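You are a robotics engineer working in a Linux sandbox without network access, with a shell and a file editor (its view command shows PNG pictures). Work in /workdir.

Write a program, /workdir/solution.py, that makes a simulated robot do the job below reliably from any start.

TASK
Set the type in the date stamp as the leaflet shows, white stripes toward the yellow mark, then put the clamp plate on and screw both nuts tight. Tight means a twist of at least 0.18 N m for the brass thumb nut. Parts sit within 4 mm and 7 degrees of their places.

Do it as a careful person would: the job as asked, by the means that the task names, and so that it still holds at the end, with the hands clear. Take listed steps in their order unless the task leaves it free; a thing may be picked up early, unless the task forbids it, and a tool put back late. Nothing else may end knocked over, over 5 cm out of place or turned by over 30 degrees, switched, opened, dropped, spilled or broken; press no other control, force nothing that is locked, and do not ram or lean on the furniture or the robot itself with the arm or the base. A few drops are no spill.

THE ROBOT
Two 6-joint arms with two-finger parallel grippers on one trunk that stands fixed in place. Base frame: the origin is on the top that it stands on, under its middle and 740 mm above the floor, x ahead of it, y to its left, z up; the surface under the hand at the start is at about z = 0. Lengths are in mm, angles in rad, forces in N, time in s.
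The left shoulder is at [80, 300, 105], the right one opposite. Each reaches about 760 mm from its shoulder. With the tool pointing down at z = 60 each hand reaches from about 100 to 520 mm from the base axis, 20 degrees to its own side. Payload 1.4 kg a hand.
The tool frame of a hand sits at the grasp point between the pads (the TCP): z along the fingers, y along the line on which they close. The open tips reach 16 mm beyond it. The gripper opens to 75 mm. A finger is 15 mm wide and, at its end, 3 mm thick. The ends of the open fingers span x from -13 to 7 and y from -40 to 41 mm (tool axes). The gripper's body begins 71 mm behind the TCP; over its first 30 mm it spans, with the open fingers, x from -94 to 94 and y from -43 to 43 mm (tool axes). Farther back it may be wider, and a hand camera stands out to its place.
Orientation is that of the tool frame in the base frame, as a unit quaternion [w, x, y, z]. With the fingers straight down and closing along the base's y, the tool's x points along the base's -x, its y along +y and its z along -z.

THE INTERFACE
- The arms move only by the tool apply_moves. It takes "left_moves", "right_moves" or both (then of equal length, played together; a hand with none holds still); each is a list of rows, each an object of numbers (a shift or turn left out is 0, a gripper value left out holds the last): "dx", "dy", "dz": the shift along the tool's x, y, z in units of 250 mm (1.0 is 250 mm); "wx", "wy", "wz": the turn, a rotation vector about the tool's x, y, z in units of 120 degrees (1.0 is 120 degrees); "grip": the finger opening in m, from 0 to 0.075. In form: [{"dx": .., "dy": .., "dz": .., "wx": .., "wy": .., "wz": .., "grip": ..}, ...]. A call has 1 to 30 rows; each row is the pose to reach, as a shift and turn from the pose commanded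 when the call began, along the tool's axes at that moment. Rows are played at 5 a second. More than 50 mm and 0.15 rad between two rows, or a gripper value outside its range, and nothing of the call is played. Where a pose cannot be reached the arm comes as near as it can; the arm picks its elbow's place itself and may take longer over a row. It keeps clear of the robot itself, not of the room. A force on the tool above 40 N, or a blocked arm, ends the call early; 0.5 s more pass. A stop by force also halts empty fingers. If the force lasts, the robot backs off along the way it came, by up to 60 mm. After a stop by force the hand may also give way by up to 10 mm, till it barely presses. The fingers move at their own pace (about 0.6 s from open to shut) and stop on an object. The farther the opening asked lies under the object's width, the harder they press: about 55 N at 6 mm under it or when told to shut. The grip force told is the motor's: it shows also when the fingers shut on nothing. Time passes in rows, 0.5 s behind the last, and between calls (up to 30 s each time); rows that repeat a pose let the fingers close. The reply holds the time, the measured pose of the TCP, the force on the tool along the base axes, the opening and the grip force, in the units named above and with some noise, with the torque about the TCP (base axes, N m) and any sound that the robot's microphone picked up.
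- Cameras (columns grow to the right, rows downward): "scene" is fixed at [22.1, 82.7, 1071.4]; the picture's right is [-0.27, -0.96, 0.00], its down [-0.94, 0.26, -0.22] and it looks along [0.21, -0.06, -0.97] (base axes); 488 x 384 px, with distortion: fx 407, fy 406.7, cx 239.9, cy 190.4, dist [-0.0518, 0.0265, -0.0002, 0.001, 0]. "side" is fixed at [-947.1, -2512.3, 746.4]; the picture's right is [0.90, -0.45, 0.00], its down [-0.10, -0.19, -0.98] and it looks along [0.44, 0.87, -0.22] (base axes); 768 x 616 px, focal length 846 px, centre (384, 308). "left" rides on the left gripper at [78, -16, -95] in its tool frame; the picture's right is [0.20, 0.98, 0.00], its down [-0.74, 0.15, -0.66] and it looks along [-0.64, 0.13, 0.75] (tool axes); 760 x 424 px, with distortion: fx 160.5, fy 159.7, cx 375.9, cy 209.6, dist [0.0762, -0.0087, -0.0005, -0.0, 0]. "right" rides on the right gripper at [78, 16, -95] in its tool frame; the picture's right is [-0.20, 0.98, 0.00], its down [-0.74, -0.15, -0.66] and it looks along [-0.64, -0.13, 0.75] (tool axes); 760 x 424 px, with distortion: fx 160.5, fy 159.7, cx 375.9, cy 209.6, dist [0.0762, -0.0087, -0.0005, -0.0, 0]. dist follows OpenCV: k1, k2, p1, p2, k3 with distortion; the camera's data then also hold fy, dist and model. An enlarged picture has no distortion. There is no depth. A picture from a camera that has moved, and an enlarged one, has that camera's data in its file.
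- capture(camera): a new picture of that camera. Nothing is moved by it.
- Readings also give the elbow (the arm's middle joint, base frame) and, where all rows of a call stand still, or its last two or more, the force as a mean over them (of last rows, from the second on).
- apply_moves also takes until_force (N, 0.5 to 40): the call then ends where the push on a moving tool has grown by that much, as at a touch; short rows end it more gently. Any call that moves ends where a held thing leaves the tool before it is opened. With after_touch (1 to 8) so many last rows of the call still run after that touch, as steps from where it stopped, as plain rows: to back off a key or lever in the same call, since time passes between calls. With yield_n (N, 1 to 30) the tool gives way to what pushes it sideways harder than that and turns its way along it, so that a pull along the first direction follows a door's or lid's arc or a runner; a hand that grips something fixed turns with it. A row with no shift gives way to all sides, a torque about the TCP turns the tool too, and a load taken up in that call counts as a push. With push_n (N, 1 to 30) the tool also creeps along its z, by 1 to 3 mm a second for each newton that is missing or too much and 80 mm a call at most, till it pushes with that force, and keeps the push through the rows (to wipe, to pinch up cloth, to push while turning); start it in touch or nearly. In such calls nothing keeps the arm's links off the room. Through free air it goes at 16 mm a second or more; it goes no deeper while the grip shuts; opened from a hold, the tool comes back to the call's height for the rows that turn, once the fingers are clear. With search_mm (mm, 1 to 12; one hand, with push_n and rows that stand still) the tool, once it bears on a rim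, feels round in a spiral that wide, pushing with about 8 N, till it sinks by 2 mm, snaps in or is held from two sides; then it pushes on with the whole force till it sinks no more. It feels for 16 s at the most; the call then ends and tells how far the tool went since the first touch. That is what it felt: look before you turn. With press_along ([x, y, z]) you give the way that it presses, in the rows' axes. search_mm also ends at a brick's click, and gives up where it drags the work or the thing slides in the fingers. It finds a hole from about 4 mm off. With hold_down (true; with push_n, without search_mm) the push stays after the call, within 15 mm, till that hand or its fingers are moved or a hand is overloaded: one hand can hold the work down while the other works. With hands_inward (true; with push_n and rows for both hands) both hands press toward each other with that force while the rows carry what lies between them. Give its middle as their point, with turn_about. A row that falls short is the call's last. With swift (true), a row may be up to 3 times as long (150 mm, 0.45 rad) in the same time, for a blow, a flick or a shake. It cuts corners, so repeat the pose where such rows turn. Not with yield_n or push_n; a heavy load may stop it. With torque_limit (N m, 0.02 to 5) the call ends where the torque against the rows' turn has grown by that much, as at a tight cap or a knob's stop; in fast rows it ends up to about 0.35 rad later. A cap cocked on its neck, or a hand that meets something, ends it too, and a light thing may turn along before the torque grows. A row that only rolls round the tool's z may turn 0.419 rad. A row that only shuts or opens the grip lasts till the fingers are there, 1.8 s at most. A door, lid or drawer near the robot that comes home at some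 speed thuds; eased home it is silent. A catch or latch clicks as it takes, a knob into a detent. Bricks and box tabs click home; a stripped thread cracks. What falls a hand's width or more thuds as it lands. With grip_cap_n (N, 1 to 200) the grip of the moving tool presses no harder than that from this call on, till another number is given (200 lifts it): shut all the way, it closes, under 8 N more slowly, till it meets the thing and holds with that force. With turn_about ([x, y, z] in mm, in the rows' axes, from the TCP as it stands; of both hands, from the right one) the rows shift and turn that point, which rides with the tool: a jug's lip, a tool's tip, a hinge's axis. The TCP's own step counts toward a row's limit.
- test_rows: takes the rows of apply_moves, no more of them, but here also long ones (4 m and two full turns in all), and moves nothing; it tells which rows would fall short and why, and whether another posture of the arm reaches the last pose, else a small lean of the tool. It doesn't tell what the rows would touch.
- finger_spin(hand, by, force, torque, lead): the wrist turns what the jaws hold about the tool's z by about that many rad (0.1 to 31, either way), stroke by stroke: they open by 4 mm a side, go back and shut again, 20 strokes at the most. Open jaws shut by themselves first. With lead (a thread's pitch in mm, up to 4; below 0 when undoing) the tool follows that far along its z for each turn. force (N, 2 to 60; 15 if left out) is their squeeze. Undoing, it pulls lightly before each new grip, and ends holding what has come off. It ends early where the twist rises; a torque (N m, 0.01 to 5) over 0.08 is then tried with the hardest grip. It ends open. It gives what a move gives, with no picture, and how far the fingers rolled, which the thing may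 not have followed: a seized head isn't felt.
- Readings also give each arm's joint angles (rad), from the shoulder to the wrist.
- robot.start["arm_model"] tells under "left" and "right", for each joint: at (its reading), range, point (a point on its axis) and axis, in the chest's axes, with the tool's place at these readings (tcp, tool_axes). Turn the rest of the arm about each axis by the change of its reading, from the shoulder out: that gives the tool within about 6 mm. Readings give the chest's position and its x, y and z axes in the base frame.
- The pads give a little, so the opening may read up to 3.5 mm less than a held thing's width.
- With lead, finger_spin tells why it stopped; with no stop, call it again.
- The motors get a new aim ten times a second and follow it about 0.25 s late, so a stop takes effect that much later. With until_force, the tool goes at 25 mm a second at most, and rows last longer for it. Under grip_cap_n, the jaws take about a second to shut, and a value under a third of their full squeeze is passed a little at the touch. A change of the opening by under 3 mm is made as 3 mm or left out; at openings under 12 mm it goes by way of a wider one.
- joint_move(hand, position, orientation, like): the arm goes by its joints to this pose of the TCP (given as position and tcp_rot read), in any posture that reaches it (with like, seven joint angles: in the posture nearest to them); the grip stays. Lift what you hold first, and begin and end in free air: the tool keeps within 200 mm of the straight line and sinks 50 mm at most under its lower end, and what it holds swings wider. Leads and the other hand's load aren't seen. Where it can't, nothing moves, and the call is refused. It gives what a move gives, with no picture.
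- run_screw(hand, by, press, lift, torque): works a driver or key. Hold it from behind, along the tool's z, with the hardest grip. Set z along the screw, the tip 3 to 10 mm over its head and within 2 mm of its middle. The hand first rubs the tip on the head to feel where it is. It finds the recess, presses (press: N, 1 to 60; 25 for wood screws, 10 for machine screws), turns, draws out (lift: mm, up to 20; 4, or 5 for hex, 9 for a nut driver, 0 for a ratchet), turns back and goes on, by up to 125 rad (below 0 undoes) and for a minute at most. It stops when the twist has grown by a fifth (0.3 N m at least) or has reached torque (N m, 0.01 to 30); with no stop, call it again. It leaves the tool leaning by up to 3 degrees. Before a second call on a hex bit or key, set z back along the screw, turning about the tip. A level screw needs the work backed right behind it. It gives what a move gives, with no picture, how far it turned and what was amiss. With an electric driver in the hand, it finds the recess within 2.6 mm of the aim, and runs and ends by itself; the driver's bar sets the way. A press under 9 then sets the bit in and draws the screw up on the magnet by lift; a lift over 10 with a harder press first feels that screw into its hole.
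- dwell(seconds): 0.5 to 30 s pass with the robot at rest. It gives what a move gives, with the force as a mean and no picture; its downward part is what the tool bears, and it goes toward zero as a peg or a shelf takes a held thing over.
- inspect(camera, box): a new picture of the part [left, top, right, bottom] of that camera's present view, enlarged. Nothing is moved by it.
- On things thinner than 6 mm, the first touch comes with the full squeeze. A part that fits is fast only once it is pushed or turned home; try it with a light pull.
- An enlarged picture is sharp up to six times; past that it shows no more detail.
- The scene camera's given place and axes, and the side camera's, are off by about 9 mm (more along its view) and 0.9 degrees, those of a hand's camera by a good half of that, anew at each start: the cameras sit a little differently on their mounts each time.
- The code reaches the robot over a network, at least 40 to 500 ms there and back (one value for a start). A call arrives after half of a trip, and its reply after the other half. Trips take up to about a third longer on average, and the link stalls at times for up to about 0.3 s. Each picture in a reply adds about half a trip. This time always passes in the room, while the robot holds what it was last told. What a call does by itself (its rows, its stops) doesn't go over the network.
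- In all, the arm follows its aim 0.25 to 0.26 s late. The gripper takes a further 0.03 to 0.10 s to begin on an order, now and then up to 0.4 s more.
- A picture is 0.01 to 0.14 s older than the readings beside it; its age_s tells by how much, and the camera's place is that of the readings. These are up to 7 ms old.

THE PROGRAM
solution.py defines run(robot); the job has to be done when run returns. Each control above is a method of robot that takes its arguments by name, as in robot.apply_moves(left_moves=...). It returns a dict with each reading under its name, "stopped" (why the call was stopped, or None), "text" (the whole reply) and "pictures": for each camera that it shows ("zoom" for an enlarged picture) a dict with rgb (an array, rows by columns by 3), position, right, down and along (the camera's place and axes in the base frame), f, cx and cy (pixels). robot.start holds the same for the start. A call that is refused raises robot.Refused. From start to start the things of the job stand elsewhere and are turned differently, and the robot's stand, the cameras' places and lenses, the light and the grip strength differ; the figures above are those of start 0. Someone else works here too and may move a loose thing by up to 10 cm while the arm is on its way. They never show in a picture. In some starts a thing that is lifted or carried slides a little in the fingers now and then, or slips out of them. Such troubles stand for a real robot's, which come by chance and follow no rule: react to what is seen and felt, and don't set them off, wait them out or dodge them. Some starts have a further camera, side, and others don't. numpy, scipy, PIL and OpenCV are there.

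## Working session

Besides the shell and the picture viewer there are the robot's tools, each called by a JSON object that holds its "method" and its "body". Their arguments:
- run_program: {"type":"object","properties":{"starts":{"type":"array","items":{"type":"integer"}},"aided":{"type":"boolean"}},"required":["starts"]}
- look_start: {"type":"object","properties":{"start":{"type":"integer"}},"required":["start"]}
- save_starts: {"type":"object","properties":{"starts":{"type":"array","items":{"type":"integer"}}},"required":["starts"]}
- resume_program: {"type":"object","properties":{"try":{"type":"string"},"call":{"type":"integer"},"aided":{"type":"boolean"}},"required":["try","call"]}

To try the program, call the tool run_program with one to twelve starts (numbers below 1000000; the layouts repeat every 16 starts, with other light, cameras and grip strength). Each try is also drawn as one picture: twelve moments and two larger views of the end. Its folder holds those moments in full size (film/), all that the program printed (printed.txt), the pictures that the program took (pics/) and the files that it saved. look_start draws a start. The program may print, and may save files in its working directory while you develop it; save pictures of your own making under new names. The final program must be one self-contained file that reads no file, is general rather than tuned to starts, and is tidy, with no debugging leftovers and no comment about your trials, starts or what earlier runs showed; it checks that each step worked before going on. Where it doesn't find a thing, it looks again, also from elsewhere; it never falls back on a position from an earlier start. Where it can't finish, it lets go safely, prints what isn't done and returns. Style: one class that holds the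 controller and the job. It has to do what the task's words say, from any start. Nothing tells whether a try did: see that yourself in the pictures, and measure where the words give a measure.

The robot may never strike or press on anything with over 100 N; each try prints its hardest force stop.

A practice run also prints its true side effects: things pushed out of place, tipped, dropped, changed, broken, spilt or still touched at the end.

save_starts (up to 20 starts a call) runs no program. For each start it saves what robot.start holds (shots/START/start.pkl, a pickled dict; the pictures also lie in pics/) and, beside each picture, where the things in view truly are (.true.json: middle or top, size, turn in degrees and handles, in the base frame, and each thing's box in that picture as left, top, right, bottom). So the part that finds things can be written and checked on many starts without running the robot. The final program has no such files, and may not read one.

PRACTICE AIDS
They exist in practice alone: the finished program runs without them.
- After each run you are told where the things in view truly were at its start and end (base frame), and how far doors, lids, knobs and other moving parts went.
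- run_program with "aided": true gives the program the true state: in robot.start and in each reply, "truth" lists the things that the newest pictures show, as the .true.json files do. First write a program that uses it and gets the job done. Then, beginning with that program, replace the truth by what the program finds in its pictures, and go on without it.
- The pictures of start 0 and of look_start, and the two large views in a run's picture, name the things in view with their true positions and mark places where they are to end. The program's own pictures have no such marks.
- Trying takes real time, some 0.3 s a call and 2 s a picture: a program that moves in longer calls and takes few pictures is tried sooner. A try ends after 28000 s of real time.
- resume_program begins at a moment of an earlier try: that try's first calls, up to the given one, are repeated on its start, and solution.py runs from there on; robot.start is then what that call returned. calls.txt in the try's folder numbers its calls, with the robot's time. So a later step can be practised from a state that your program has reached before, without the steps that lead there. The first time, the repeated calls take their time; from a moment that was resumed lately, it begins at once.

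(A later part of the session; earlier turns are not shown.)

```bash
cd /workdir && sed -n 341,670p src/b_see.py
```

```text
                information = weighted @ outline.slope
                step = np.linalg.solve(information + firmness,
                                       weighted @ miss - firmness @ between(expected, seen))
            seen = moved(seen, step)
        error = miss - outline.slope @ step
        offset = between(expected, seen)
        good = (score > 0) & (abs(error) < 1.5 * width)
        support = np.average(good, weights=outline.weight)
        return Record(seen=seen, information=information, pull=weighted @ error, outline=outline,
                      share=outline.share, support=support, good=good,
                      surprise=offset @ firmness @ offset)

    @staticmethod
    def convincing(fit):
        return fit is not None and fit.support > 0.62 and fit.share > 0.12 and fit.surprise < 30

    def track(self, part, view):
        """Refine a part's pose from a picture; tells whether it is where it was thought to be."""
        seen, _, spread = self.expectation(part, view.camera)
        fits = [self.fit(part, view, seen @ guess, spread) for guess in part.shape.guesses]
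        fits = [fit for fit in fits if self.convincing(fit)]
        if not fits:
            return False
        self.absorb(part, view.camera, max(fits, key=lambda fit: fit.support * fit.share ** 0.3))
        self.read_mark(part, view)
        return True

    def read_mark(self, part, view):
        """See on which long side the stripe or yellow mark is, and count that side as -y."""
        mark, place = part.shape.mark, self.where(part)
        if mark is None:
            return
        seen = inv(self.where(view.camera)) @ place
        eye = inv(seen)[:3, 3]
        side = np.sign(eye[1])
        heights = [mark.plain, *(mark.z + mark.height * np.linspace(-0.75, 0.75, 7))]
        points = np.array([box(np.linspace(-mark.half, mark.half, 15), [side * mark.y], [z]) for z in heights])
        pixels = self.pixels(view, carry(seen, points))
        clear = ~self.hidden(part, view.camera, carry(place, points).reshape(-1, 3)).reshape(points.shape[:2])
        clear = (clear & (pixels > 2).all(2) & (pixels < view.size - 3).all(2)).all(0)
        if abs(eye[1]) < mark.y or clear.sum() < 7:
            return
        lengthwise = unit(pixels[-1, -1] - pixels[-1, 0])
        thickness = abs((pixels[-2, 7] - pixels[2, 7]) @ (lengthwise[::-1] * [1, -1]))
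        lines = np.median(np.log(self.sample(view.rgb, pixels[:, clear]) + 8) @ mark.mix, axis=1)
        contrast = lines[1:].max() - lines[0]
        if contrast > 0.5 and thickness > 3:
            part.facing -= 2 * side
        elif contrast < 0.2 and thickness > 6 and abs(unit(eye)[1]) > 0.3:
            part.facing += side
        if part.facing < 0 and part.parent not in self.arms:
            part.facing *= -1
            self.relabel(part, pose(turn=np.pi * Z))

    def blobs(self, view, colour):
        """Patches of a colour that are about as large as a block or a nut and lie near the table."""
        mask = tints(view.rgb, view.level)[colour].astype(np.uint8)
        eye = self.where(view.camera)[:3, 3]
        join = 2 * int(1.5 * view.f / norm(eye - self.ground(view, view.size / 2, 12)) + 1) + 1
        mask = cv2.morphologyEx(mask, cv2.MORPH_CLOSE, np.ones((join, join), np.uint8))
        found = []
        for contour in cv2.findContours(mask, cv2.RETR_EXTERNAL, cv2.CHAIN_APPROX_SIMPLE)[0]:
            rim = cv2.convexHull(contour)[:, 0].astype(float)
            middle = (rim.min(0) + rim.max(0)) / 2
            spot = self.ground(view, middle, 12)
            scale = view.f / carry(inv(self.where(view.camera)), [spot])[0, 2]
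            area = (cv2.contourArea(contour) + cv2.arcLength(contour, True) / 2) / scale ** 2
            in_reach = min(norm((spot - arm.base[:3, 3])[:2]) for arm in self.arms) < 830 and spot[0] > -130
            printed = entry(self.fixtures["leaflet"][0], eye, spot[None], -8)[0] < 1
            if 70 < area < 6000 and in_reach and not printed:
                found.append(Record(rim=rim, middle=middle, spot=spot, scale=scale))
        return found

    def guesses(self, view, blob, parts):
        """Which of these parts, resting how, would look like the blob: (misfit, part, pose), best first."""
        fan = ring(1, 0)[:, :2]
        extent = (blob.rim @ fan.T).max(0) + 0.5
        to_camera = inv(self.where(view.camera))
        result = []
        for part in parts:
            shape = part.shape
            for rest in shape.rests:
                places = spins(48) @ rest
                height = carry(rest, [shape.centre])[0, 2]
                places[:, :2, 3] += self.ground(view, blob.middle, height)[:2]
                pixels = self.pixels(view, carry(to_camera @ places, shape.corners))
                excess = extent - (pixels @ fan.T).max(1) - shape.rounding * blob.scale
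                shift = excess @ fan * 2 / len(fan)
                excess -= shift @ fan.T
                excess -= np.clip(excess.mean(1, keepdims=True), -1.5, 1.5)
                misfit = excess.std(1) / blob.scale + abs(excess.mean(1)) / blob.scale / 2
                best = misfit.argmin()
                places[best, :3, 3] += (self.ground(view, blob.middle + shift[best], height)
                                        - self.ground(view, blob.middle, height))
                result.append((misfit[best] + 0.8 * (rest[2, 2] < 0.9), part, places[best]))
        return sorted(result, key=lambda guess: guess[0])

    def try_guess(self, part, view, place, error):
        """Fit a part that is supposed to rest at about this place."""
        seen = inv(self.where(view.camera)) @ place
        slope = adjoint(seen) @ self.sensitivity(view.camera)
        axes = np.kron(np.eye(2), place[:3, :3])
        spread = axes.T @ np.diag(np.square([error, error, 0.5, 0.01, 0.01, error / part.shape.radius])) @ axes
        ray = np.r_[unit(inv(seen)[:3, 3]), 0, 0, 0]
        doubt = slope @ self.covariance @ slope.T
        spread[3:, 3:] += doubt[3:, 3:]
        return self.fit(part, view, seen, spread + 2 * np.outer(ray, ray) * np.trace(doubt[:3, :3]))

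    def accept_guess(self, part, view, place, fit):
        """Take over a fit that was made from a guess: the part was moved if it isn't where it was."""
        seen, _, spread = self.expectation(part, view.camera)
        twin = min(spins(2), key=lambda twin: norm(between(seen, fit.seen @ twin)[3:]))
        if part in self.nuts:
            twin = twin @ pose(turn=between(fit.seen @ twin, seen)[5] * Z)
        fit.seen, turn = fit.seen @ twin, adjoint(twin)
        fit.information, fit.pull = turn @ fit.information @ turn.T, turn @ fit.pull
        offset = between(seen, fit.seen)
        doubt = spread + inv(fit.information + np.diag(np.repeat([0.01, 30], 3)))
        if not part.known or offset @ inv(doubt) @ offset > 25:
            for other in self.loose():
                if norm(self.where(other)[:3, 3] - place[:3, 3]) < 12:
                    other.known = False
            self.attach(part, None, place @ twin, (40, 40, 0.4, 0.004, 0.004, 0.3))
            part.facing = 0
        self.absorb(part, view.camera, fit)
        self.read_mark(part, view)

    def loose(self):
        return [part for part in self.parts if part.known and part.parent is None]

    def whole(self, view, blob, colour):
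        """Whether a blob is neither cut by the picture's border nor partly covered."""
        rim = blob.rim + 2.5 * blob.scale * unit(blob.rim - blob.middle + 1e-6)
        if (rim < 1).any() or (rim > view.size - 2).any():
            return False
        points = np.array([self.ground(view, pixel, 6) for pixel in rim])
        eye = self.where(view.camera)[:3, 3]
        covered = any((entry(part.shape.solids[0] @ inv(self.where(part)), eye, points, -3) < 1).any()
                      for part in self.parts if part.known and part.shape.colour != colour)
        margin = 16 if view.name == "scene" else 3
        return not covered and not self.behind_robot(view.camera, points, margin).any()

    def identify(self, view, blob, colour):
        """Make out which part a blob of an enlarged picture is, and take its pose; gives the part."""
        parts = [p for p in self.parts if p.shape.colour == colour and (p.parent is None or not p.known)]
        if colour == "brass":
            parts = sorted(parts, key=lambda p: norm(self.where(p)[:3, 3] - blob.spot) if p.known else 45)[:1]
        trials = []
        for misfit, part, place in self.guesses(view, blob, parts)[:3] * self.whole(view, blob, colour):
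            fit = self.try_guess(part, view, place, 1.5) if misfit < 2.5 else None
            if self.convincing(fit) and fit.share > 0.55 and fit.support > 0.75:
                unlikely = 0.2 * (place[2, 2] < 0.9 and not part.upset)
                if place[2, 2] < -0.9:    # upside down, a nut shows all the same edges, and its hub
                    unlikely += -0.15 if part in self.nuts else 0.05
                trials.append((fit.support - 0.1 * misfit - unlikely, part, place, fit))
        if not trials:
            return None
        _, part, place, fit = max(trials, key=lambda trial: trial[0])
        self.accept_guess(part, view, place, fit)
        return part

    def scan(self, view, template, cell, yaws):
        """The places on the table at which a template of greyness and darkness matches best."""
        xs, ys = np.arange(-400, 1150, cell), np.arange(-950, 1000, cell)
        floor = np.stack(np.meshgrid(xs, ys, [0.0], indexing="ij"), -1)[:, :, 0]
        layers = {}
        for z in sorted({0, *template[:, 2]}):
            points = (floor + z * Z).reshape(-1, 3)
            in_camera = carry(inv(self.where(view.camera)), points)
            pixels = self.pixels(view, in_camera)
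            shown = (in_camera[:, 2] > 20) & (pixels > 0).all(1) & (pixels < view.size - 1).all(1)
            shown[shown] = ~self.behind_robot(view.camera, points[shown], 10)
            rgb = np.log(self.sample(view.rgb, pixels.reshape(len(xs), -1, 2)) + 8)
            looks = np.stack([rgb[..., 2] - rgb[..., 0], -rgb.mean(2)], -1)
            shown = shown.reshape(looks.shape[:2])
            if z == 0:
                table = np.median(looks[shown & (norm(floor[..., :2] - (280, 50), axis=2) < 320)], axis=0)
            grey, dark = np.moveaxis(np.clip((looks - table - (0.08, 0.45)) / (0.06, 0.25), -1, 1), -1, 0)
            layers[z] = np.stack([np.minimum(grey, -dark), dark]).astype(np.float32) * shown
        rim = int(np.ceil(norm(template[:, :2], axis=1).max() / cell))
        total = np.zeros((len(yaws), len(xs) - 2 * rim, len(ys) - 2 * rim), np.float32)
        for sums, yaw in zip(total, yaws):
            cells = rim + np.rint(carry(pose(turn=yaw * Z), template[:, :3])[:, :2] / cell).astype(int)
            for (i, j), (z, *weights) in zip(cells, template[:, 2:]):
                for layer, weight in zip(layers[z], weights):
                    if weight:
                        sums += np.float32(weight) * layer[i:i + sums.shape[0], j:j + sums.shape[1]]
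        found, apart = [], int(50 / cell)
        for _ in range(4):
            k, i, j = np.unravel_index(total.argmax(), total.shape)
            found.append((total[k, i, j] / abs(template[:, 3:]).sum(),
                          pose((xs[i + rim], ys[j + rim], 0), yaws[k] * Z)))
            total[:, max(i - apart, 0):i + apart, max(j - apart, 0):j + apart] = -np.inf
        return found

    def find_leaflet(self, view):
        """Find the leaflet, which stands with its back to a wall; tells how well it matched."""
        score, place = self.scan(view, leaflet_template(), 10, np.radians(np.arange(-210, 31, 3)))[0]
        if self.leaflet is None or score > self.leaflet.score:
            self.leaflet = Record(score=score, seen=inv(self.where(view.camera)) @ place)
        return self.leaflet.score

    def map_room(self):
        """Fence off the leaflet, the wall behind it, and all that is well to the side of the things."""
        place = self.where(self.cameras["scene"]) @ self.leaflet.seen
        self.fixtures["leaflet"] = (solid(LEAFLET) @ inv(place), 12)
        for slant in (-0.05, 0.05):    # the leaflet may stand a little askew
            self.fixtures["wall", slant] = (np.array([[slant, -1, 0, 102]]) @ inv(place), 12)
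        points = np.vstack([carry(place, box((-190, 190), [-100], [0])), [0, 0, 0],
                            *(arm.base[:3, 3] for arm in self.arms),
                            *(carry(self.where(part), part.shape.corners) for part in self.loose())])
        self.table = solid(np.vstack([points * (1, 1, 0) + z * Z for z in (-900, 900)]))
        for name, way in (("left side", -place[:3, 0]), ("right side", place[:3, 0])):
            self.fixtures[name] = (np.r_[-way, (points @ way).max() + 150][None], 5)

    def discover(self, name):
        """Take a closer look at all that a camera shows and that isn't accounted for."""
        if not self.holder.known and self.holder.facing:
            self.holder.known = self.follow_holder(name, 5)
        view = self.photo(name)
        for part, weights in ((self.plate, (0, 1)), (self.holder, (1, 0))):
            if not part.known:
                bare = all(other.parent is not part for other in self.parts)
                template = slab_template(part.shape.top, weights, bare)
                for score, place in self.scan(view, template, 5, np.radians(np.arange(0, 180, 4))):
                    if score > 0.42 and not part.known:
                        close = self.photo(name, carry(place, part.shape.corners), 25)
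                        fit = self.try_guess(part, close, place, 4)
                        if self.convincing(fit) and fit.share > 0.45 and fit.support > 0.72:
                            self.accept_guess(part, close, place, fit)
        corners = [(0, 0), (0, 1), (1, 0), (1, 1)] if name == "scene" else []
        for corner in [None, *corners]:
            if all(part.known for part in self.blocks + self.nuts):
                break
            view = view if corner is None else self.photo(name, corner=corner)
            for blob, colour in self.strangers(view):
                if self.whole(view, blob, colour):
                    self.notice(self.photo(name, blob.spot[None], 50))

    def strangers(self, view):
        """The blobs of a picture where no part of their colour (nor the yellow mark) is known to be."""
        for colour in ("red", "blue", "brass"):
            for blob in self.blobs(view, colour):
                eye = self.where(view.camera)[:3, 3]
                if all(entry(part.shape.bounds @ inv(self.where(part)), eye, blob.spot[None], 2)[0] == np.inf
                       for part in self.parts if part.known
                       and (part.shape.colour == colour or (part is self.holder and colour == "brass"))):
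                    yield blob, colour

    def notice(self, view):
        for blob, colour in self.strangers(view):
            self.identify(view, blob, colour)

    def register(self, name):
        """Line a camera up roughly, by the shift that brings most of its blobs onto known parts."""
        view = self.photo(name)
        pairs = [(part, blob) for colour in ("red", "blue", "brass") for blob in self.blobs(view, colour)
                 for part in self.loose() if part.shape.colour == colour and blob.scale > 0.35
                 and norm((blob.spot - self.where(part)[:3, 3])[:2]) < 75 and self.whole(view, blob, colour)]
        if not pairs:
            return
        centres = np.array([carry(self.where(part), [part.shape.centre])[0] for part, _ in pairs])
        shifts = np.array([self.ground(view, blob.middle, centre[2]) for (_, blob), centre in zip(pairs, centres)])
        shifts -= centres
        agree = norm(shifts[:, None] - shifts, axis=2) < 8 + 0.08 * norm(centres[:, None] - centres, axis=2)
        for k in np.flatnonzero(agree[np.argmax(agree.sum(1) - norm(shifts, axis=1) / 40)]):
            part, blob = pairs[k]
            seen, _, spread = self.expectation(part, view.camera)
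            centre = carry(seen, [part.shape.centre])[0]
            ray = unit(np.r_[(blob.middle - view.centre) / view.f, 1])
            step = np.r_[seen[:3, :3].T @ (ray * (ray @ centre) - centre), 0, 0, 0]
            across = np.pad(np.eye(3) - np.outer(ray @ seen[:3, :3], ray @ seen[:3, :3]), (0, 3))
            if step @ inv(spread + 16 * np.eye(6)) @ step < 14:
                self.absorb(part, view.camera, Record(seen=moved(seen, step), information=across / 16, pull=0))

    def close_up(self, name, part, border=10):
        doubt = np.trace(self.expectation(part, self.cameras[name])[2][:3, :3]) ** 0.5
        return self.photo(name, carry(self.where(part), part.shape.corners), border + 2 * doubt)

    def look(self, name, part):
        """Picture a part and refine its pose; tells whether it was made out."""
        view = self.close_up(name, part)
        colour = part.shape.colour
        if part.parent is None and colour in ("red", "blue", "brass"):
            for blob in sorted(self.blobs(view, colour),
                               key=lambda blob: norm(blob.spot - self.where(part)[:3, 3]))[:2]:
                if self.identify(view, blob, colour) is part:
                    return True
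        return part.known and self.track(part, view)

    def follow_holder(self, name, shift):
        """Refine the holder's pose, as it may have slid; once the plate is on, that is what shows of it."""
        self.loosen(self.holder, shift * np.array([1, 1, 0, 0, 0, 0.007]))
        shown = self.plate if self.plate.parent is self.holder else self.holder
        return self.track(shown, self.close_up(name, shown))

    def fills(self, block, view):
        """Whether a block's colour shows where it should stand; None if that place is hidden."""
        half = block.shape.corners[:, 0].max() - 2
        points = carry(self.where(block), box(np.linspace(-half, half, 9), (-5, 0, 5), (16, 22, 28)))
        pixels = self.pixels(view, carry(inv(self.where(view.camera)), points))
        clear = ~self.hidden(block, view.camera, points) & ((pixels > 0) & (pixels < view.size)).all(1)
        if clear.sum() < 10:
            return None
        return tints(self.sample(view.rgb, pixels[clear]), view.level)[block.shape.colour].mean() > 0.2

    def find_fingertips(self, arm):
        """The fingertips in a hand's picture show how its camera sits."""
        tips = Record(name="fingertips", parent=arm, local=SAME, state=None, shape=fingertip_shape(arm.gap))
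        return self.track(tips, self.close_up(arm.name, tips, 0))

    def spheres(self, arm, joints, gap):
        """Centres and radii of spheres that cover an arm from hand to foot, for one posture or many."""
        frames = arm_frames(arm.base, joints)
        hand = hand_spheres(arm.side, gap)
        links = [(frames[6], hand),
                 (frames[3], np.array([(WRIST, 0, 0, 36), (66, 0, 64, 41), (0, 0, 0, 40)])),
                 (frames[2], np.array([(x, 0, 60, 36) for x in (50, 95, 140, 185)] + [(8, 0, 32, 55)])),
                 (frames[1], np.array([(0, 0, 255, 50)] + [(0, 0, z, 36) for z in (200, 150, 100, 50, 0)])),
                 (frames[0], np.array([(0, 0, -62, 40)]))]
        return (np.concatenate([carry(frame, balls[:, :3]) for frame, balls in links], -2),
                np.concatenate([balls[:, 3] for _, balls in links]))
```

```bash
cd /workdir && cat src/c_move.py
```

```text
    # ---------------------------------------------------------------------- keeping clear

    def room(self, centres, radii, spare=()):
        """How far groups of spheres stay from the fixtures and the parts, beyond the margins."""
        obstacles = [(planes, 3) for planes, _ in self.body] + list(self.fixtures.values())
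        for part in self.parts:
            if part.known and part not in spare and part.parent not in self.arms:
                to_part = inv(self.where(part))
                obstacles += [(planes @ to_part, 2.0) for planes in part.shape.solids]
        return outside(obstacles, centres, radii)

    def partner(self, arm):
        return self.arms[arm is self.arms[0]]

    def own_clearance(self, arm, postures, gap, alone=False):
        """The room between an arm and the rest of the robot, which judges that by its readings."""
        centres, radii = self.spheres(arm, postures - arm.offset, gap)
        hand = np.flatnonzero(radii[:-16] > 10)
        room = np.minimum(
            apart(centres[..., hand, :], radii[hand], centres[..., -7:, :], radii[-7:] + GUARDS),
            apart(centres[..., -16:-13, :], radii[-16:-13], centres[..., -7:, :], radii[-7:] + 20))
        wrist = carry(inv(arm_frames(arm.base, postures - arm.offset)[0]), centres[..., -15:-14, :])
        room = np.minimum(room, wrist[..., 0, 0] - 60)
        centres, radii = centres[..., :-2, :], radii[:-2]
        other = self.partner(arm)
        others, other_radii = self.spheres(other, other.reading, other.gap)
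        large = np.flatnonzero(other_radii > 10)[-2 if alone else 0:]
        guards = np.maximum(np.pad(GUARDS, (len(other_radii) - 7, 0)), 22)
        room = np.minimum(room, apart(centres, radii, others[large], (other_radii + guards)[large]))
        room = np.minimum(room, outside(self.body, centres, radii))
        for posture, excess in arm.refusals:
            room = room - excess * np.exp(-np.square(postures - posture).sum(-1) / 0.3)
        return room

    def clearance(self, arm, postures, gap, spare=(), loaded=True, alone=False):
        """The room round an arm and its load; `alone` supposes the other arm to make way."""
        room = self.own_clearance(arm, postures, gap, alone)
        centres, radii = self.spheres(arm, postures, gap)
        upper_arm = (centres[..., -7:, :], radii[-7:])
        centres, radii = centres[..., :-2, :], radii[:-2]
        if loaded and arm.held is not None:
            tools = arm_frames(arm.base, postures)[-1]
            points = carry(tools @ arm.held.local, arm.held.shape.point[::6])
            small = np.ones(points.shape[-2])
            other = self.partner(arm)
            others, other_radii = self.spheres(other, self.posture(other), other.gap)
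            for spheres in (upper_arm, (others[-2 * alone:], other_radii[-2 * alone:] + 8)):
                room = np.minimum(room, apart(points, 4 * small, *spheres))
            centres, radii = np.concatenate([centres, points], -2), np.r_[radii, small]
        floor = 0 if all(part.known for part in self.parts) else 35
        room = np.minimum(room, (centres[..., 2] - radii).min(-1) - floor)
        return np.minimum(room, self.room(centres, radii, spare))

    @staticmethod
    def leeway(arm, postures):
        """How far postures are from the joints' limits; negative where there is no posture."""
        readings = postures - arm.offset
        return np.nan_to_num(np.minimum(readings - arm.lowest, arm.highest - readings).min(-1), nan=-1)

    @staticmethod
    def subdivide(arm, postures, shift, turn):
        """Postures along a path that is straight in the joints, in steps no larger than given."""
        result = [postures[0]]
        for first, second in zip(postures, postures[1:]):
            tools = arm_frames(arm.base, np.linspace(first, second, 17))[-1]
            shifts = norm(np.diff(tools[:, :3, 3], axis=0), axis=1) / shift
            turns = norm(np.diff(tools[:, :3, :3], axis=0), axis=(1, 2)) / 2 ** 0.5 / turn
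            way = np.r_[0, np.cumsum(np.maximum(shifts, turns) + 1e-6)]
            shares = np.interp(np.linspace(0, way[-1], int(way[-1]) + 2)[1:], way, np.linspace(0, 1, 17))
            result += list(first + shares[:, None] * (second - first))
        return np.array(result)

    def route(self, arm, goal, gap):
        """Postures that lead to the goal with room to spare; None if no way is found."""
        ends = np.array([self.posture(arm), goal])
        rooms = self.clearance(arm, ends, gap)
        places = arm_frames(arm.base, ends)[-1][:, :3, 3]
        lifts = np.array([(0, -0.5 / reach, -0.5 / 280, 0.3 / 280, 0, 0)
                          for reach in norm((places - arm.base[:3, 3])[:, :2], axis=1)])
        heights = [(0, 0), (0, 30), (30, 0), (30, 30), (60, 60), (100, 100)]
        best = Record(cost=np.inf)
        for trial in range(600):
            scatter = self.random.normal(size=(4, 6)) * (0.3, 0.3, 0.3, 0.2, 0.2, 0.6)
            if trial < 40 or trial % 4 == 0:
                plain = trial < len(heights)
                height = heights[trial] if plain else self.random.uniform(0, 120, 2)
                stops = np.linspace(*(ends + lifts * np.reshape(height, (2, 1))), 4)
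                stops[1:3] += (scatter[0] + scatter[1:3] / 2) * (0 if plain else min(trial / 40, 2))
            else:
                stops = best.stops + scatter * self.random.uniform(size=(4, 1)) ** 3
            stops = np.clip(stops, np.minimum(arm.lowest + arm.offset + 0.03, ends.min(0)),
                            np.maximum(arm.highest + arm.offset - 0.03, ends.max(0)))
            postures = self.subdivide(arm, [ends[0], *stops, goal], 12, 0.08)
            distances = norm(arm_frames(arm.base, postures)[-1][:, :3, 3] - places[:, None], axis=2)
            needed, wished = (np.minimum((rooms[:, None] + rate * distances).min(0), most) - 2
                              for rate, most in ((0.03, 6), (0.15, 14)))
            room = self.clearance(arm, postures, gap)
            lack = np.maximum(needed - room, 0).sum()
            cost = 100 + lack if lack else (wished - room).max()
            if cost < best.cost:
                best = Record(cost=cost, stops=stops)
            if best.cost < trial / 10:
                break
        return self.corners([ends[0], *best.stops, goal]) if best.cost < 100 else None

    @staticmethod
    def corners(path):
        """A path from its second posture on, with a halt at each bend so that the arm doesn't cut it."""
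        path = [path[0], *(b for a, b in zip(path, path[1:]) if norm(b - a) > 1e-6)]
        bends = [b for a, b, c in zip(path, path[1:], path[2:]) if unit(b - a) @ unit(c - b) < 0.999]
        return [*np.repeat(np.reshape(bends, (-1, 6)), 2, 0), path[-1]]

    # ----------------------------------------------------------------------------- moving

    def call(self, control, **arguments):
        """Use a control of the robot and take in its readings."""
        try:
            reply = getattr(self.robot, control)(**arguments)
        except self.robot.Refused as refusal:
            raise RuntimeError(f"{control} was refused: {refusal}") from refusal
        for arm in self.arms:
            self.read(arm, reply)
        return reply

    def play(self, arm, commands, gap=None, **options):
        """Command these joint readings, one a row; tells whether no torque limit ended the move."""
        twisting = "torque_limit" in options
        for first in range(0, len(commands), 22):
            path = np.array([arm.command, *commands[first:first + 22]])
            tools = arm_frames(arm.base, path)[-1]
            steps = np.array([between(tools[0], tool) for tool in tools[1:]])
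            steps /= np.repeat([250, np.radians(120)], 3)
            rows = [dict(zip(("dx", "dy", "dz", "wx", "wy", "wz"), step)) for step in steps.tolist()]
            if gap is not None:
                rows[0]["grip"] = min(float(gap), 75) / 1000
            reply = self.call("apply_moves", **{arm.name + "_moves": rows}, **options)
            arm.command = path[-1]
            if (reply["stopped"] or "out of reach" in reply["text"]
                    or abs(arm.reading - arm.command).max() > (0.3 if twisting else 0.09)):
                arm.command, arm.astray = arm.reading, True
                if "would meet" in reply["text"]:
                    self.shy_away(arm, path)
                elif twisting:
                    return False
                raise RuntimeError(f"the {arm.name} arm stopped short")
        return True

    def shy_away(self, arm, path):
        """The robot wouldn't come closer to itself: note the place, and go back a little."""
        here = self.posture(arm)
        arm.refusals.append((here, max(self.own_clearance(arm, here, arm.gap), 0) + 5))
        self.regain(arm, path[max(norm(path - arm.reading, axis=1).argmin() - 2, 0)])

    def follow(self, arm, postures, gap=None, pace=38, free=True, **options):
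        """Move through true postures. Each joint's command leads by what friction holds it back."""
        path = np.array([arm.reading, *(np.array(postures) - arm.offset - arm.drift)])
        extreme = turning = arm.reading
        commands = [arm.command]
        for aim in self.subdivide(arm, path, pace, 0.125)[1:]:
            ahead = (aim - extreme) * (2 * arm.rising - 1)
            turns = ahead < -0.003
            arm.rising = arm.rising ^ turns
            turning = np.where(turns, extreme, turning)
            extreme = np.where(turns | (ahead > 0), aim, extreme)
            commands.append(aim - arm.lag[arm.rising, range(6)])
        arrived = self.play(arm, self.subdivide(arm, commands, 47, 0.142)[1:], gap, **options)
        if free and abs(arm.reading - aim).max() < 0.025:
            surprise = np.where(abs(aim - turning) > 0.006, arm.reading - aim, 0)
            arm.lag += 0.1 * surprise
            arm.lag[arm.rising, range(6)] += 0.15 * surprise
        return arrived

    def settle(self, arm, target, tolerance=0.7):
        """Nudge the joints that fall short of a pose nearby: they stick and slip."""
        for _ in range(4):
            miss = between(self.where(arm), target)
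            if norm(miss * (1, 1, 0, 30, 30, 60)) < tolerance and abs(miss[2]) < 2:
                return
            need = self.reach(arm, target) - self.posture(arm)
            back = need * (2 * arm.rising - 1) < 0
            turns = back & (abs(need) > 0.0025)
            arm.rising = arm.rising ^ turns
            lead = np.where(turns, -0.7 * arm.lag[arm.rising, range(6)], arm.command - arm.reading)
            self.play(arm, [arm.reading + lead + need * (turns | ~back)])

    def reach(self, arm, tool):
        posture = arm_joints(arm.base, tool)
        if self.leeway(arm, posture).min() < 0.004:
            raise RuntimeError(f"a pose is out of the {arm.name} arm's reach")
        return posture

    def glide(self, arm, target, gap=None, pace=10, free=True):
        """Move the tool along a straight line."""
        here = self.where(arm)
        step = between(here, target)
        count = int(max(norm(step[:3]) / pace, norm(step[3:]) / 0.1)) + 1
        tools = np.array([moved(here, step * k / count) for k in range(1, count + 1)])
        self.follow(arm, self.reach(arm, tools), gap, 1.2 * pace, free)

    def rise(self, arm, height):
        """Lift the tool straight up; where its reach ends, the shoulder does the rest."""
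        heights = np.linspace(0, height, int(height / 12) + 2)
        postures = [self.posture(arm)]
        for step in heights[1:]:
            posture = arm_joints(arm.base, pose(step * Z) @ self.where(arm))
            if self.leeway(arm, posture) < 0.01:
                distance = norm((self.where(arm) - arm.base)[:2, 3])
                posture = postures[-1] - heights[1] / distance * np.eye(6)[1]
            postures.append(posture)
        self.follow(arm, postures[1:], pace=15, free=False)

    def grip(self, arm, gap):
        self.play(arm, [arm.command], gap)

    def regain(self, arm, readings=None):
        """After a stop the commanded pose isn't known; a move by the joints sets it anew."""
        if arm.astray:
            tool = arm_frames(arm.base, arm.reading if readings is None else readings)[-1]
            self.call("joint_move", hand=arm.name, position=tool[:3, 3].tolist(), like=list(arm.angles),
                      orientation=np.roll(Rotation.from_matrix(tool[:3, :3]).as_quat(), 1).tolist())
            arm.command, arm.astray = arm_joints(arm.base, tool), False

    def make_way(self, arm, postures):
        """Move the other arm off if it is near these postures."""
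        other = self.partner(arm)
        centres, radii = self.spheres(other, self.posture(other), other.gap)
        if apart(*self.spheres(arm, np.array(postures), 75), centres[:-2], radii[:-2]).min() < 50:
            self.park(other, away_from=postures)

    def travel(self, arm, goal, gap=None):
        """Go to a posture, round all that is in the way; the other arm makes way if it has to."""
        self.regain(arm)
        width = max(arm.gap, gap or 0)
        self.make_way(arm, [goal])
        path = self.route(arm, goal, width)
        if path is None:
            self.park(self.partner(arm), away_from=self.subdivide(arm, [self.posture(arm), goal], 80, 1))
            path = self.route(arm, goal, width)
        if path is None:
            raise RuntimeError(f"no way is free for the {arm.name} arm")
        self.follow(arm, path, gap)

    def park(self, arm, swing=0.0, away_from=()):
        """Fold an arm up, swung about that far inward, and clear of these postures of the other."""
        self.regain(arm)
        other = self.partner(arm)
        swings = np.outer(np.linspace(-1.5, 1.5, 21), np.eye(6)[0])
        postures = np.vstack([FOLDED + swings, RAISED + swings])
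        merit = (5 * np.minimum(self.clearance(arm, postures, 75), 20)
                 - 15 * abs(postures[:, 0] + arm.side * swing) + 25 * postures[:, 2])
        centres, radii = self.spheres(arm, postures, 75)
        for posture in away_from:
            distance = apart(centres[:, :-2], radii[:-2], *self.spheres(other, posture, 75))
            merit += 2 * np.minimum(distance, 60) / len(away_from)
        for goal in postures[np.argsort(-merit)[:4]]:
            if norm(goal - self.posture(arm)) < 0.1:
                return
            path = self.route(arm, goal, arm.gap)
            if path is not None:
                self.follow(arm, path)
                return

    # --------------------------------------------------------------------------- planning

    def grasp_costs(self, arm, part, places, grasps, seating=False):
        """What it costs to have each grasp on a part at each place, and at which of its twins."""
        twins = part.shape.twins
        tools = (places[:, None] @ twins)[:, :, None] @ np.array([grasp.tool for grasp in grasps])
        away = tools.copy()
        away[..., :3, 3] += 42 * (Z if seating else -tools[..., :3, 2])
        postures = arm_joints(arm.base, np.array([tools, away]))
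        slack = 0.02 if part.parent is arm else 0
        leeway = self.leeway(arm, postures).min(0) + slack
        tilt = np.arccos(np.clip(-tools[..., 2, 2], -1, 1))
        costs = np.full(tilt.shape, np.inf)
        widths = np.array([grasp.width for grasp in grasps])
        spare = [part, self.holder, self.plate] if seating and part not in self.blocks else [part]
        for width in set(widths):
            fit = (leeway > 0.04) & (tilt < 1.1) & (widths == width)
            if fit.any():
                room = self.clearance(arm, postures[:, fit], width + 8, spare, False, True).min(0) + 100 * slack
                costs[fit] = np.where(room > 0, 0.6 * np.exp(-room / 5) + 0.2 * (width > widths[0]), np.inf)
        if seating and part in self.nuts:
            strokes = np.all([np.roll(costs, k, 1) < np.inf for k in range(4)], 0).sum(1, keepdims=True)
            costs += np.where(strokes > 0, 0.4 * np.maximum(4 - strokes, 0), np.inf)
        costs += (8 if seating else 0.8) * tilt ** 2 + 0.4 * np.exp(-np.maximum(leeway, 0) / 0.12)
        for name, failure in part.failures:
            near = norm((tools - failure)[..., :3, :] * (60, 60, 60, 1), axis=(-1, -2)) < 15
            costs += 0.7 * near * (name == arm.name)
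        return costs.min(1), costs.argmin(1)

    def relay_places(self, part, rests):
        """Poses on free stretches of the table where a part can be set down to be taken anew."""
        shape = part.shape
        spots = box(np.arange(-60, 640, 30), np.arange(-560, 560, 30), [15])
        spots = spots[(np.c_[spots, np.ones(len(spots))] @ self.table.T).max(1) < -25]
        merit = np.minimum(self.room(spots[:, None], np.zeros(1), [part]), shape.radius + 40)
        for arm in self.arms:
            merit -= 0.08 * np.maximum(abs(norm((spots - arm.base[:3, 3])[:, :2], axis=1) - 320) - 80, 0)
        merit -= 0.03 * norm(spots - self.where(part)[:3, 3], axis=1)
        turns = spins(12)[:, None] @ np.array(rests)
        places = []
        for _ in range(9):
            spot = spots[merit.argmax()]
            merit[norm(spots - spot, axis=1) < 80] = -np.inf
            places += list(pose(spot * (1, 1, 0)) @ turns.reshape(-1, 4, 4))
        points = carry(np.array(places), shape.point[::4])
        inside = (points @ self.table[:, :3].T + self.table[:, 3]).max((1, 2)) < 0
        return np.array(places)[inside & (self.room(points, np.zeros(points.shape[1]), [part]) > 10)]

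    def free_seats(self, part):
        """The poses on the holder that a part may take."""
        return [seat for seat in part.places
                if not any(other is not part and other.parent is self.holder and other.known
                           and other.shape.colour == part.shape.colour
                           and norm((other.local - seat)[:3, 3]) < 8 for other in self.parts)]

    def twisted(self, part, angle):
        place = self.where(part)
        centre = carry(place, [part.shape.centre])[0]
        return pose(centre, angle * Z) @ pose(-centre) @ place

    def plan(self, part):
        """The next move toward a part's seat: an arm and a grasp or, once it is held, where it goes."""
        seats = self.free_seats(part)
        goals = self.where(self.holder) @ np.array(seats)
        grasps = part.shape.grasps
        holding = part.parent in self.arms
        # A block that stands free turns with the closing pads, so it may be taken a little askew.
        twists = np.array([0, -0.2, 0.2, -0.4, 0.4] if part in self.blocks and part.parent is None else [0])
        for rests in ([], part.shape.rests[:1], part.shape.rests):
            places = self.relay_places(part, rests) if rests else goals[:0]

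            def table(arm, grasps):
                return [np.vstack(pair) for pair in zip(self.grasp_costs(arm, part, goals, grasps, True),
                                                        self.grasp_costs(arm, part, places, grasps))]

            costs = np.hstack([table(arm, grasps)[0] for arm in self.arms])
            value = np.r_[np.zeros(len(goals)), np.full(len(places), np.inf)]
            for _ in range(4):
                onward = (costs + value[:, None]).min(0) + 1
                value[len(goals):] = (costs + onward).min(1)[len(goals):]
            if holding:
                own, twins = table(part.parent, [Record(tool=inv(part.local), width=part.parent.gap)])
                total, twins = own[:, 0] + value + 1, twins[:, 0]
            else:
                starts = np.array([self.twisted(part, twist) for twist in twists])
                own, twins = np.concatenate([self.grasp_costs(arm, part, starts, grasps)
                                             for arm in self.arms], -1)
                total, twins = (own + onward + 4 * abs(twists)[:, None]).ravel(), twins.ravel()
            best = total.argmin()
            if total[best] < (np.inf if rests else 2.4):
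                twin = part.shape.twins[int(twins[best])]
                if holding:
                    return Record(seated=best < len(goals), place=[*seats, *places][best] @ twin)
                grasp = grasps[best % len(grasps)]
                twist, arm = divmod(best // len(grasps), 2)
                return Record(arm=self.arms[arm], width=grasp.width,
                              tool=inv(self.where(part)) @ starts[twist] @ twin @ grasp.tool)
        return None

    def viewpoint(self, arms, parts, weights):
        """An arm and a posture from which its camera sees many of the parts, and their marks."""
        places = np.array([self.where(part) for part in parts])
        targets = np.array([carry(place, [part.shape.centre])[0] for place, part in zip(places, parts)])
        best = Record(merit=-np.inf)
        for arm in arms:
            postures = self.random.uniform((-1.7, -0.7, -0.9, 0, -0.5, -1.9), (1.7, 1.1, 1.0, 1.5, 0.5, 1.9), (9000, 6))
            tools = arm_frames(arm.base, postures)[-1]
            keep = (abs(tools[:, 2, 3] - 150) < 55) & (tools[:, 2, 2] < -0.75) & (self.leeway(arm, postures) > 0.06)
            postures, tools = postures[keep], tools[keep]
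            cameras = tools @ self.cameras[arm.name].local
            seen = carry(inv(cameras), targets)
            distance = norm(seen, axis=2)
            across, down = np.moveaxis(seen[..., :2] / np.maximum(seen[..., 2:], 1), -1, 0)
            visible = (abs(across) < 1.2) & (down > -0.85) & (down < -0.25) & (distance < 420)
            eyes = np.moveaxis(carry(inv(places), cameras[:, :3, 3]), 0, 1)
            worth = np.where([part.shape.mark is not None for part in parts],
                             np.clip(abs(eyes[..., 1]) / distance ** 2 * 800 - 0.8, 0.1, 1), 0.5)
            merit = (visible * worth) @ weights - 0.15 * norm(postures - self.posture(arm), axis=1)
            merit[self.clearance(arm, postures, 75, alone=True) < 25] = -np.inf
            k = merit.argmax()
            if merit[k] > best.merit:
                best = Record(merit=merit[k], arm=arm, posture=postures[k],
                              parts=[parts[i] for i in np.argsort(-worth[k] * weights) if visible[k, i]])
        if best.merit == -np.inf:
            raise RuntimeError("there is no place to look from")
        return best
```

```bash
cd /workdir && sed -n 1,320p src/d_job.py
```

```text
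    # --------------------------------------------------------------------------- surveying

    def missing(self):
        return [part for part in self.parts if not part.known]

    def search(self):
        """Look for the missing parts from above and from the hands, moving the arms between looks."""
        swings = [(), (0, 0), (1.1, -0.5), (-0.5, 1.1)]
        for attempt in range(32):
            if attempt < len(swings) or attempt % 4 == 0:
                choice = swings[attempt] if attempt < len(swings) else self.random.uniform(-0.8, 1.3, 2)
                for arm, swing in zip(self.arms, choice):
                    self.park(arm, swing)
                names = ["scene"] + [arm.name for arm in self.arms] * (attempt > 1)
            else:
                names = [self.roam(self.arms[attempt % 2])]
            for name in names:
                self.discover(name)
                if not self.missing():
                    return
        raise LookupError("not found: " + ", ".join(part.name for part in self.missing()))

    def roam(self, arm):
        """Point a hand's camera at some stretch of the table; gives the camera's name."""
        spots = arm.base[:3, 3] * (1, 1, 0) + self.random.uniform((0, -350, 0), (550, 350, 0), (12, 3))
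        probes = [Record(parent=None, local=pose(spot), shape=self.nuts[0].shape) for spot in spots]
        try:
            self.travel(arm, self.viewpoint([arm], probes, np.ones(len(probes))).posture)
        except RuntimeError:
            self.recover(arm)
        return arm.name

    def unread(self, parts):
        """The parts of which it isn't known yet which way their mark faces."""
        return [part for part in parts if part.shape.mark and part.facing < 1 + (part is self.holder)]

    def visit(self, arms, parts, gap=None, count=4):
        """Look at some parts from the side with a hand's camera, the unread ones above all."""
        unread = self.unread(parts)
        stand = self.viewpoint(arms, parts, np.array([1 if part in unread else 0.25 for part in parts]))
        self.travel(stand.arm, stand.posture, gap)
        if gap is not None:
            stand.arm.checked += self.find_fingertips(stand.arm)
            self.register(stand.arm.name)
        chosen = [part for k, part in enumerate(stand.parts) if part in unread or k < count]
        for part in sorted(chosen, key=lambda part: part.shape.radius > 50):
            self.look(stand.arm.name, part)
        return stand.arm

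    def calibrate(self, arm):
        """Learn how a hand's camera sits and how its joints read, from a few looks round."""
        arm.checked = 0
        for _ in range(5):
            if arm.checked < 2:
                self.visit([arm], self.loose(), (75, 20)[arm.checked])
        self.park(arm)

    def survey(self):
        """Find everything, and learn the errors of cameras and joints by looking from several sides."""
        if self.find_leaflet(self.photo("scene")) < 0.68:
            for arm in self.arms:
                self.regain(arm)
                self.follow(arm, [FOLDED - 0.8 * arm.side * np.eye(6)[0]])
            self.find_leaflet(self.photo("scene"))
        self.map_room()
        self.search()
        self.map_room()
        for arm in self.arms:
            self.calibrate(arm)
        self.map_room()

    def locate(self, part):
        """Make sure that it is known where all parts are, and how this one and the holder face."""
        for attempt in range(7):
            if self.missing():
                self.search()
            unread = self.unread([part, self.holder])
            if not unread:
                return
            self.visit(self.arms, self.unread(self.loose()) if attempt == 0 else unread, count=0)
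            if attempt % 3 == 2:
                for lost in self.unread([part, self.holder]):
                    lost.known = False
        raise RuntimeError(f"can't tell which way the {unread[0].name} faces")

    # --------------------------------------------------------------------------- handling

    def approach(self, part, grasp, gap):
        """Bring the open hand to where it stands back from a part, and follow the part by sight."""
        arm, back = grasp.arm, pose(-42 * Z)
        for _ in range(3):
            self.travel(arm, self.reach(arm, self.where(part) @ grasp.tool @ back), gap)
            offset = between(self.where(arm), self.sight(arm, part) @ grasp.tool @ back)
            if norm(offset[3:]) > 0.5 or norm(offset[:3]) > 25:
                raise RuntimeError(f"the {part.name} has been moved")
            if norm(offset[:2]) < 6 and norm(offset[3:]) < 0.1:
                break

    def sight(self, arm, part):
        """A part's pose after one more look at it."""
        if not self.look(arm.name, part):
            part.known = False
            raise RuntimeError(f"the {part.name} isn't where it was")
        if self.unread([part]):
            raise RuntimeError(f"the {part.name} has been moved")
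        return self.where(part)

    def pick(self, part, grasp):
        """Take a part with the planned grasp and lift it."""
        arm, target = grasp.arm, self.where(part) @ grasp.tool
        part.failures.append((arm.name, target))
        goal = self.reach(arm, target)
        gaps = grasp.width + np.array([16, 12, 8])
        rooms = [self.clearance(arm, goal, gap, [part], alone=True) for gap in gaps]
        gap = gaps[np.argmax(np.minimum(rooms, min(max(rooms), 1) - 1e-3))]
        if self.where(self.partner(arm))[2, 3] < 130:
            self.park(self.partner(arm))
        self.make_way(arm, [goal])
        self.approach(part, grasp, gap)
        self.glide(arm, self.where(part) @ grasp.tool @ pose(-27 * Z), pace=8)
        target = self.sight(arm, part) @ grasp.tool
        if norm(between(self.where(arm), target)[:2]) > 12:
            raise RuntimeError(f"the {part.name} has been moved")
        if self.clearance(arm, self.reach(arm, target), gap - 2, [part]) < -2:
            raise RuntimeError(f"there is no room to take the {part.name}")
        self.settle(arm, target @ pose(-26 * Z), (gap - grasp.width) / 6)
        self.glide(arm, target @ pose(-9 * Z), pace=14)
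        self.glide(arm, target, pace=5)
        self.settle(arm, target, 2.5)
        self.grip(arm, 0)
        if not -4.5 < arm.gap - grasp.width < 2.5:
            self.grip(arm, gap)
            self.loosen(part, (4, 4, 0, 0, 0, 0.2))
            part.upset = True
            raise RuntimeError(f"the {part.name} wasn't gripped as planned")
        self.take_hold(arm, part)
        self.glide(arm, pose(6 * Z) @ target @ pose(-2 * Z), pace=5, free=False)
        self.glide(arm, pose(4 * Z) @ target @ pose(-38 * Z), pace=16)
        self.check_hold(arm)
        part.failures.pop()

    def take_hold(self, arm, part):
        """The pads centre what they grip and turn it square to the closing line."""
        local = inv(self.where(arm)) @ self.where(part)
        closing = local[1, :3]
        axis = unit(closing * (1, 1, 0)) if part in self.nuts else np.rint(closing)
        centre = carry(local, [part.shape.centre])[0] * (1, 0, 1)
        local = pose(centre) @ pose(turn=np.cross(local[:3, :3] @ axis, Y)) @ pose(-local[:3, 3]) @ local
        self.attach(part, arm, self.where(arm) @ local @ pose(-part.shape.centre), (1.5, 0.5, 1.5, 0.01, 0.03, 0.01))
        arm.held, arm.width, arm.doubts = part, arm.gap, 0

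    def check_hold(self, arm):
        """See how the part sits in the fingers now: it may have slid."""
        part = arm.held
        if arm.gap > arm.width - 4:
            view = self.close_up(arm.name, part)
            for slide in (0.5, 4):
                self.loosen(part, slide * np.array([1, 0.1, 1, 0.003, 0.03, 0.003]))
                if self.track(part, view):
                    arm.doubts = 0
                    return
        arm.doubts += 1
        raise RuntimeError(f"the {part.name} isn't in the fingers as it should be")

    def release(self, arm, parent, place, deviations, gap):
        self.attach(arm.held, parent, place, deviations)
        arm.held = None
        self.grip(arm, gap)

    def set_down(self, arm, place, check=True):
        """Put the held part on the table."""
        part = arm.held
        part.failures.append((arm.name, place @ inv(part.local)))
        self.travel(arm, self.reach(arm, pose(4 * Z) @ place @ inv(part.local) @ pose(-38 * Z)))
        if check:
            self.check_hold(arm)
        target = place @ inv(part.local)
        self.glide(arm, pose(3 * Z) @ target @ pose(-5 * Z), pace=14)
        self.glide(arm, pose(-0.7 * Z) @ target, pace=4, free=False)
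        self.release(arm, None, place, (2, 2, 0.4, 0.004, 0.004, 0.04), arm.width + 13)
        self.glide(arm, target @ pose(-42 * Z), pace=14)
        part.failures.pop()

    def lay_aside(self, arm):
        """Put the held part on a free stretch of the table, upright or else tilted as it is held."""
        part = arm.held
        tilted = self.where(part).copy()
        tilted[:3, 3] = 0
        tilted[2, 3] = part.shape.rounding - carry(tilted, part.shape.corners)[:, 2].min()
        for rest in (SAME, tilted, pose(12 * Z) @ tilted):
            places = self.relay_places(part, [rest])
            costs, twins = self.grasp_costs(arm, part, places, [Record(tool=inv(part.local), width=arm.gap)])
            if np.isfinite(costs).any():
                best = costs.argmin()
                self.set_down(arm, places[best] @ part.shape.twins[twins[best, 0]], check=False)
                return self.lose(part)
        raise RuntimeError(f"there is no place to put the {part.name} down")

    def lose(self, part):
        """Note that a part has to be searched for, and may have tumbled."""
        part.known, part.parent, part.upset = False, None, True
        if part is self.plate:
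            part.shape = plate_shape()

    def shoving_tools(self, part, way):
        """Costs and poses for shut fingers that move a part this way: from behind, or pressed on its top."""
        corners = carry(self.where(part), part.shape.corners)
        centre = carry(self.where(part), [part.shape.centre])[0]
        behind = centre * (1, 1, 0) + way * (((corners - centre) @ way).min() - 5)
        options = []
        for lean in np.radians([0, 25, -25, 40, -40, 50, -50, 56, -56, 61, -61]):
            height = 3 + 10 * np.cos(lean) + 3 * abs(np.sin(lean))
            options.append((lean ** 2, pose(behind + height * Z, np.arctan2(way[1], way[0]) * Z)
                            @ pose(turn=(np.pi + lean) * X) @ pose((-5, 0, -6))))
        press = 0.5 if part in self.nuts else 3    # a block that is dragged by its top may topple
        leans = np.radians([(0, 0, 0), (0, 25, 0), (0, 40, 0), *box((50, -50, 56, -56, 61, -61), [0], [0])])
        for spin, lean in itertools.product(spins(12), leans):
            options.append((lean @ lean + (press if part.shoves % 3 < 2 else -press),
                            pose(centre * (1, 1, 2) - 4 * Z) @ spin @ DOWN @ pose(turn=-lean) @ pose(-16 * Z)))
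        return map(np.array, zip(*options))

    def plan_shove(self, part):
        """An arm, its tool's pose and a shift that bring a part to where it can be gripped, or nearer."""
        place = self.where(part)
        shifts = np.vstack([ring(distance, 0, 32) for distance in (45, 75, 105)])
        places = np.array([pose(shift) @ place for shift in shifts])
        distances = np.min([norm((np.r_[places, [place]] - arm.base)[:, :2, 3], axis=1) for arm in self.arms], 0)
        gains = distances[-1] - np.maximum(distances[:-1], 450)
        costs = np.where(gains > 15, 8 - gains / 25, np.inf)
        for arm in self.arms:
            costs = np.minimum(costs, self.grasp_costs(arm, part, places, part.shape.grasps)[0].min(1))
        costs += norm(shifts, axis=1) / 200 + 2 * np.exp(-self.room(places[:, None, :3, 3], np.zeros(1), [part]) / 40)
        for share in (0.3, 0.65, 1):
            points = carry(place, part.shape.point[::4]) + share * shifts[:, None]
            costs[self.room(points, np.zeros(points.shape[1]), [part]) < 2] = np.inf
        best = Record(cost=np.inf)
        for k, arm in itertools.product(np.argsort(costs)[:np.isfinite(costs).sum()], self.arms):
            extra, tools = self.shoving_tools(part, unit(shifts[k]))
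            stages = [tools @ pose(-42 * Z), *(pose(share * shifts[k]) @ tools for share in (0, 0.5, 1))]
            postures = arm_joints(arm.base, np.array(stages))
            fit = (self.leeway(arm, postures).min(0) > 0.05) & (costs[k] + extra < best.cost)
            if fit.any():
                fit[fit] = self.clearance(arm, postures[:, fit], 0, [part], alone=True).min(0) > 1.5
            if fit.any():
                choice = np.where(fit, extra, np.inf).argmin()
                best = Record(cost=costs[k] + extra[choice], arm=arm, tool=tools[choice], shift=shifts[k])
        if best.cost == np.inf:
            raise RuntimeError(f"no way to handle the {part.name} was found")
        return best.arm, best.tool, best.shift

    def shove(self, part):
        """Where no grasp is to be had, move a part over the table to a better place."""
        arm, tool, shift = self.plan_shove(part)
        place = self.where(part)
        part.shoves += 1
        self.make_way(arm, [self.reach(arm, pose(shift) @ tool)])
        self.travel(arm, self.reach(arm, tool @ pose(-42 * Z)), 0)
        tool = pose((self.sight(arm, part) - place)[:3, 3]) @ tool
        self.settle(arm, tool @ pose(-36 * Z), 1.5)
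        self.glide(arm, pose(14 * Z) @ tool, pace=8)
        self.glide(arm, tool, pace=4, free=False)
        part.known = False
        self.glide(arm, pose(shift) @ tool, pace=5, free=False)
        self.rise(arm, 50)

    def look_at_holder(self, arm, insist=True):
        seen = self.follow_holder(arm.name, 0.3) or self.follow_holder(arm.name, 2)
        if insist and not seen:
            self.holder.known = False
            raise RuntimeError("the holder isn't where it was")
        return seen

    def miss(self, part, seat):
        """How a part lies off its seat: shift and turn along the holder's axes."""
        offset = between(self.where(self.holder) @ seat, self.where(part))
        return np.r_[seat[:3, :3] @ offset[:3], seat[:3, :3] @ offset[3:]]

    def over(self, arm, seat, x=0, y=0, z=0, yaw=0):
        """The tool's pose with the held part that far off its seat, along the holder's axes."""
        return self.where(self.holder) @ pose((x, y, z)) @ seat @ pose(turn=yaw * Z) @ inv(arm.held.local)

    def hover(self, arm, seat, offsets):
        """Bring the held part to the first of these offsets from its seat where the holder shows."""
        offsets = np.array([*offsets, (0, 0, 42)])
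        postures = arm_joints(arm.base, np.array([self.over(arm, seat, *offset) for offset in offsets]))
        usable = [k for k, posture in enumerate(postures) if self.leeway(arm, posture) > 0.015
                  and self.clearance(arm, posture, arm.gap, alone=True) > -2]
        for k in usable:
            self.travel(arm, postures[k])
            if self.look_at_holder(arm, insist=k == usable[-1]):
                self.check_hold(arm)
                return offsets[k]
        raise RuntimeError(f"there is no room to bring the {arm.held.name} over its place")

    def lower(self, arm, seat, heights, sweeps):
        """Lower the held part by stages; where it rests on an edge, rub it to and fro till it sinks."""
        for height in heights:
            self.glide(arm, self.over(arm, seat, z=height), pace=3, free=False)
            for sweep in [*sweeps, None]:
                miss = self.miss(arm.held, seat)
                if miss[2] < max(height, 0) + 2.2:
                    break
                if sweep is None:
                    return False
                if norm(miss[:2]) > 1.5:
                    self.glide(arm, self.over(arm, seat, *miss[:2], miss[2] + 3), pace=3, free=False)
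                    self.settle(arm, self.over(arm, seat, z=miss[2] + 3))
                x, y, yaw = np.array(sweep) * np.copysign(1, -miss[[0, 1, 5]] @ sweep)
                tools = [self.over(arm, seat, k * x, k * y, height, k * yaw) for k in (0, 1, -1, 0)]
                self.follow(arm, self.reach(arm, np.array(tools)), pace=1.5, free=False)
        return True

    def leave_on_holder(self, arm, seat, gap):
        part = arm.held
        play = (1, 0.5, 1, 0.02, 0.02, 0.02) if part in self.blocks else (0.6, 0.6, 0.4, 0.002, 0.002, 0.005)
        self.release(arm, self.holder, self.where(self.holder) @ seat, play, gap)
        self.rise(arm, 40)
        self.look_at_holder(arm)
        if part is not self.plate:
```

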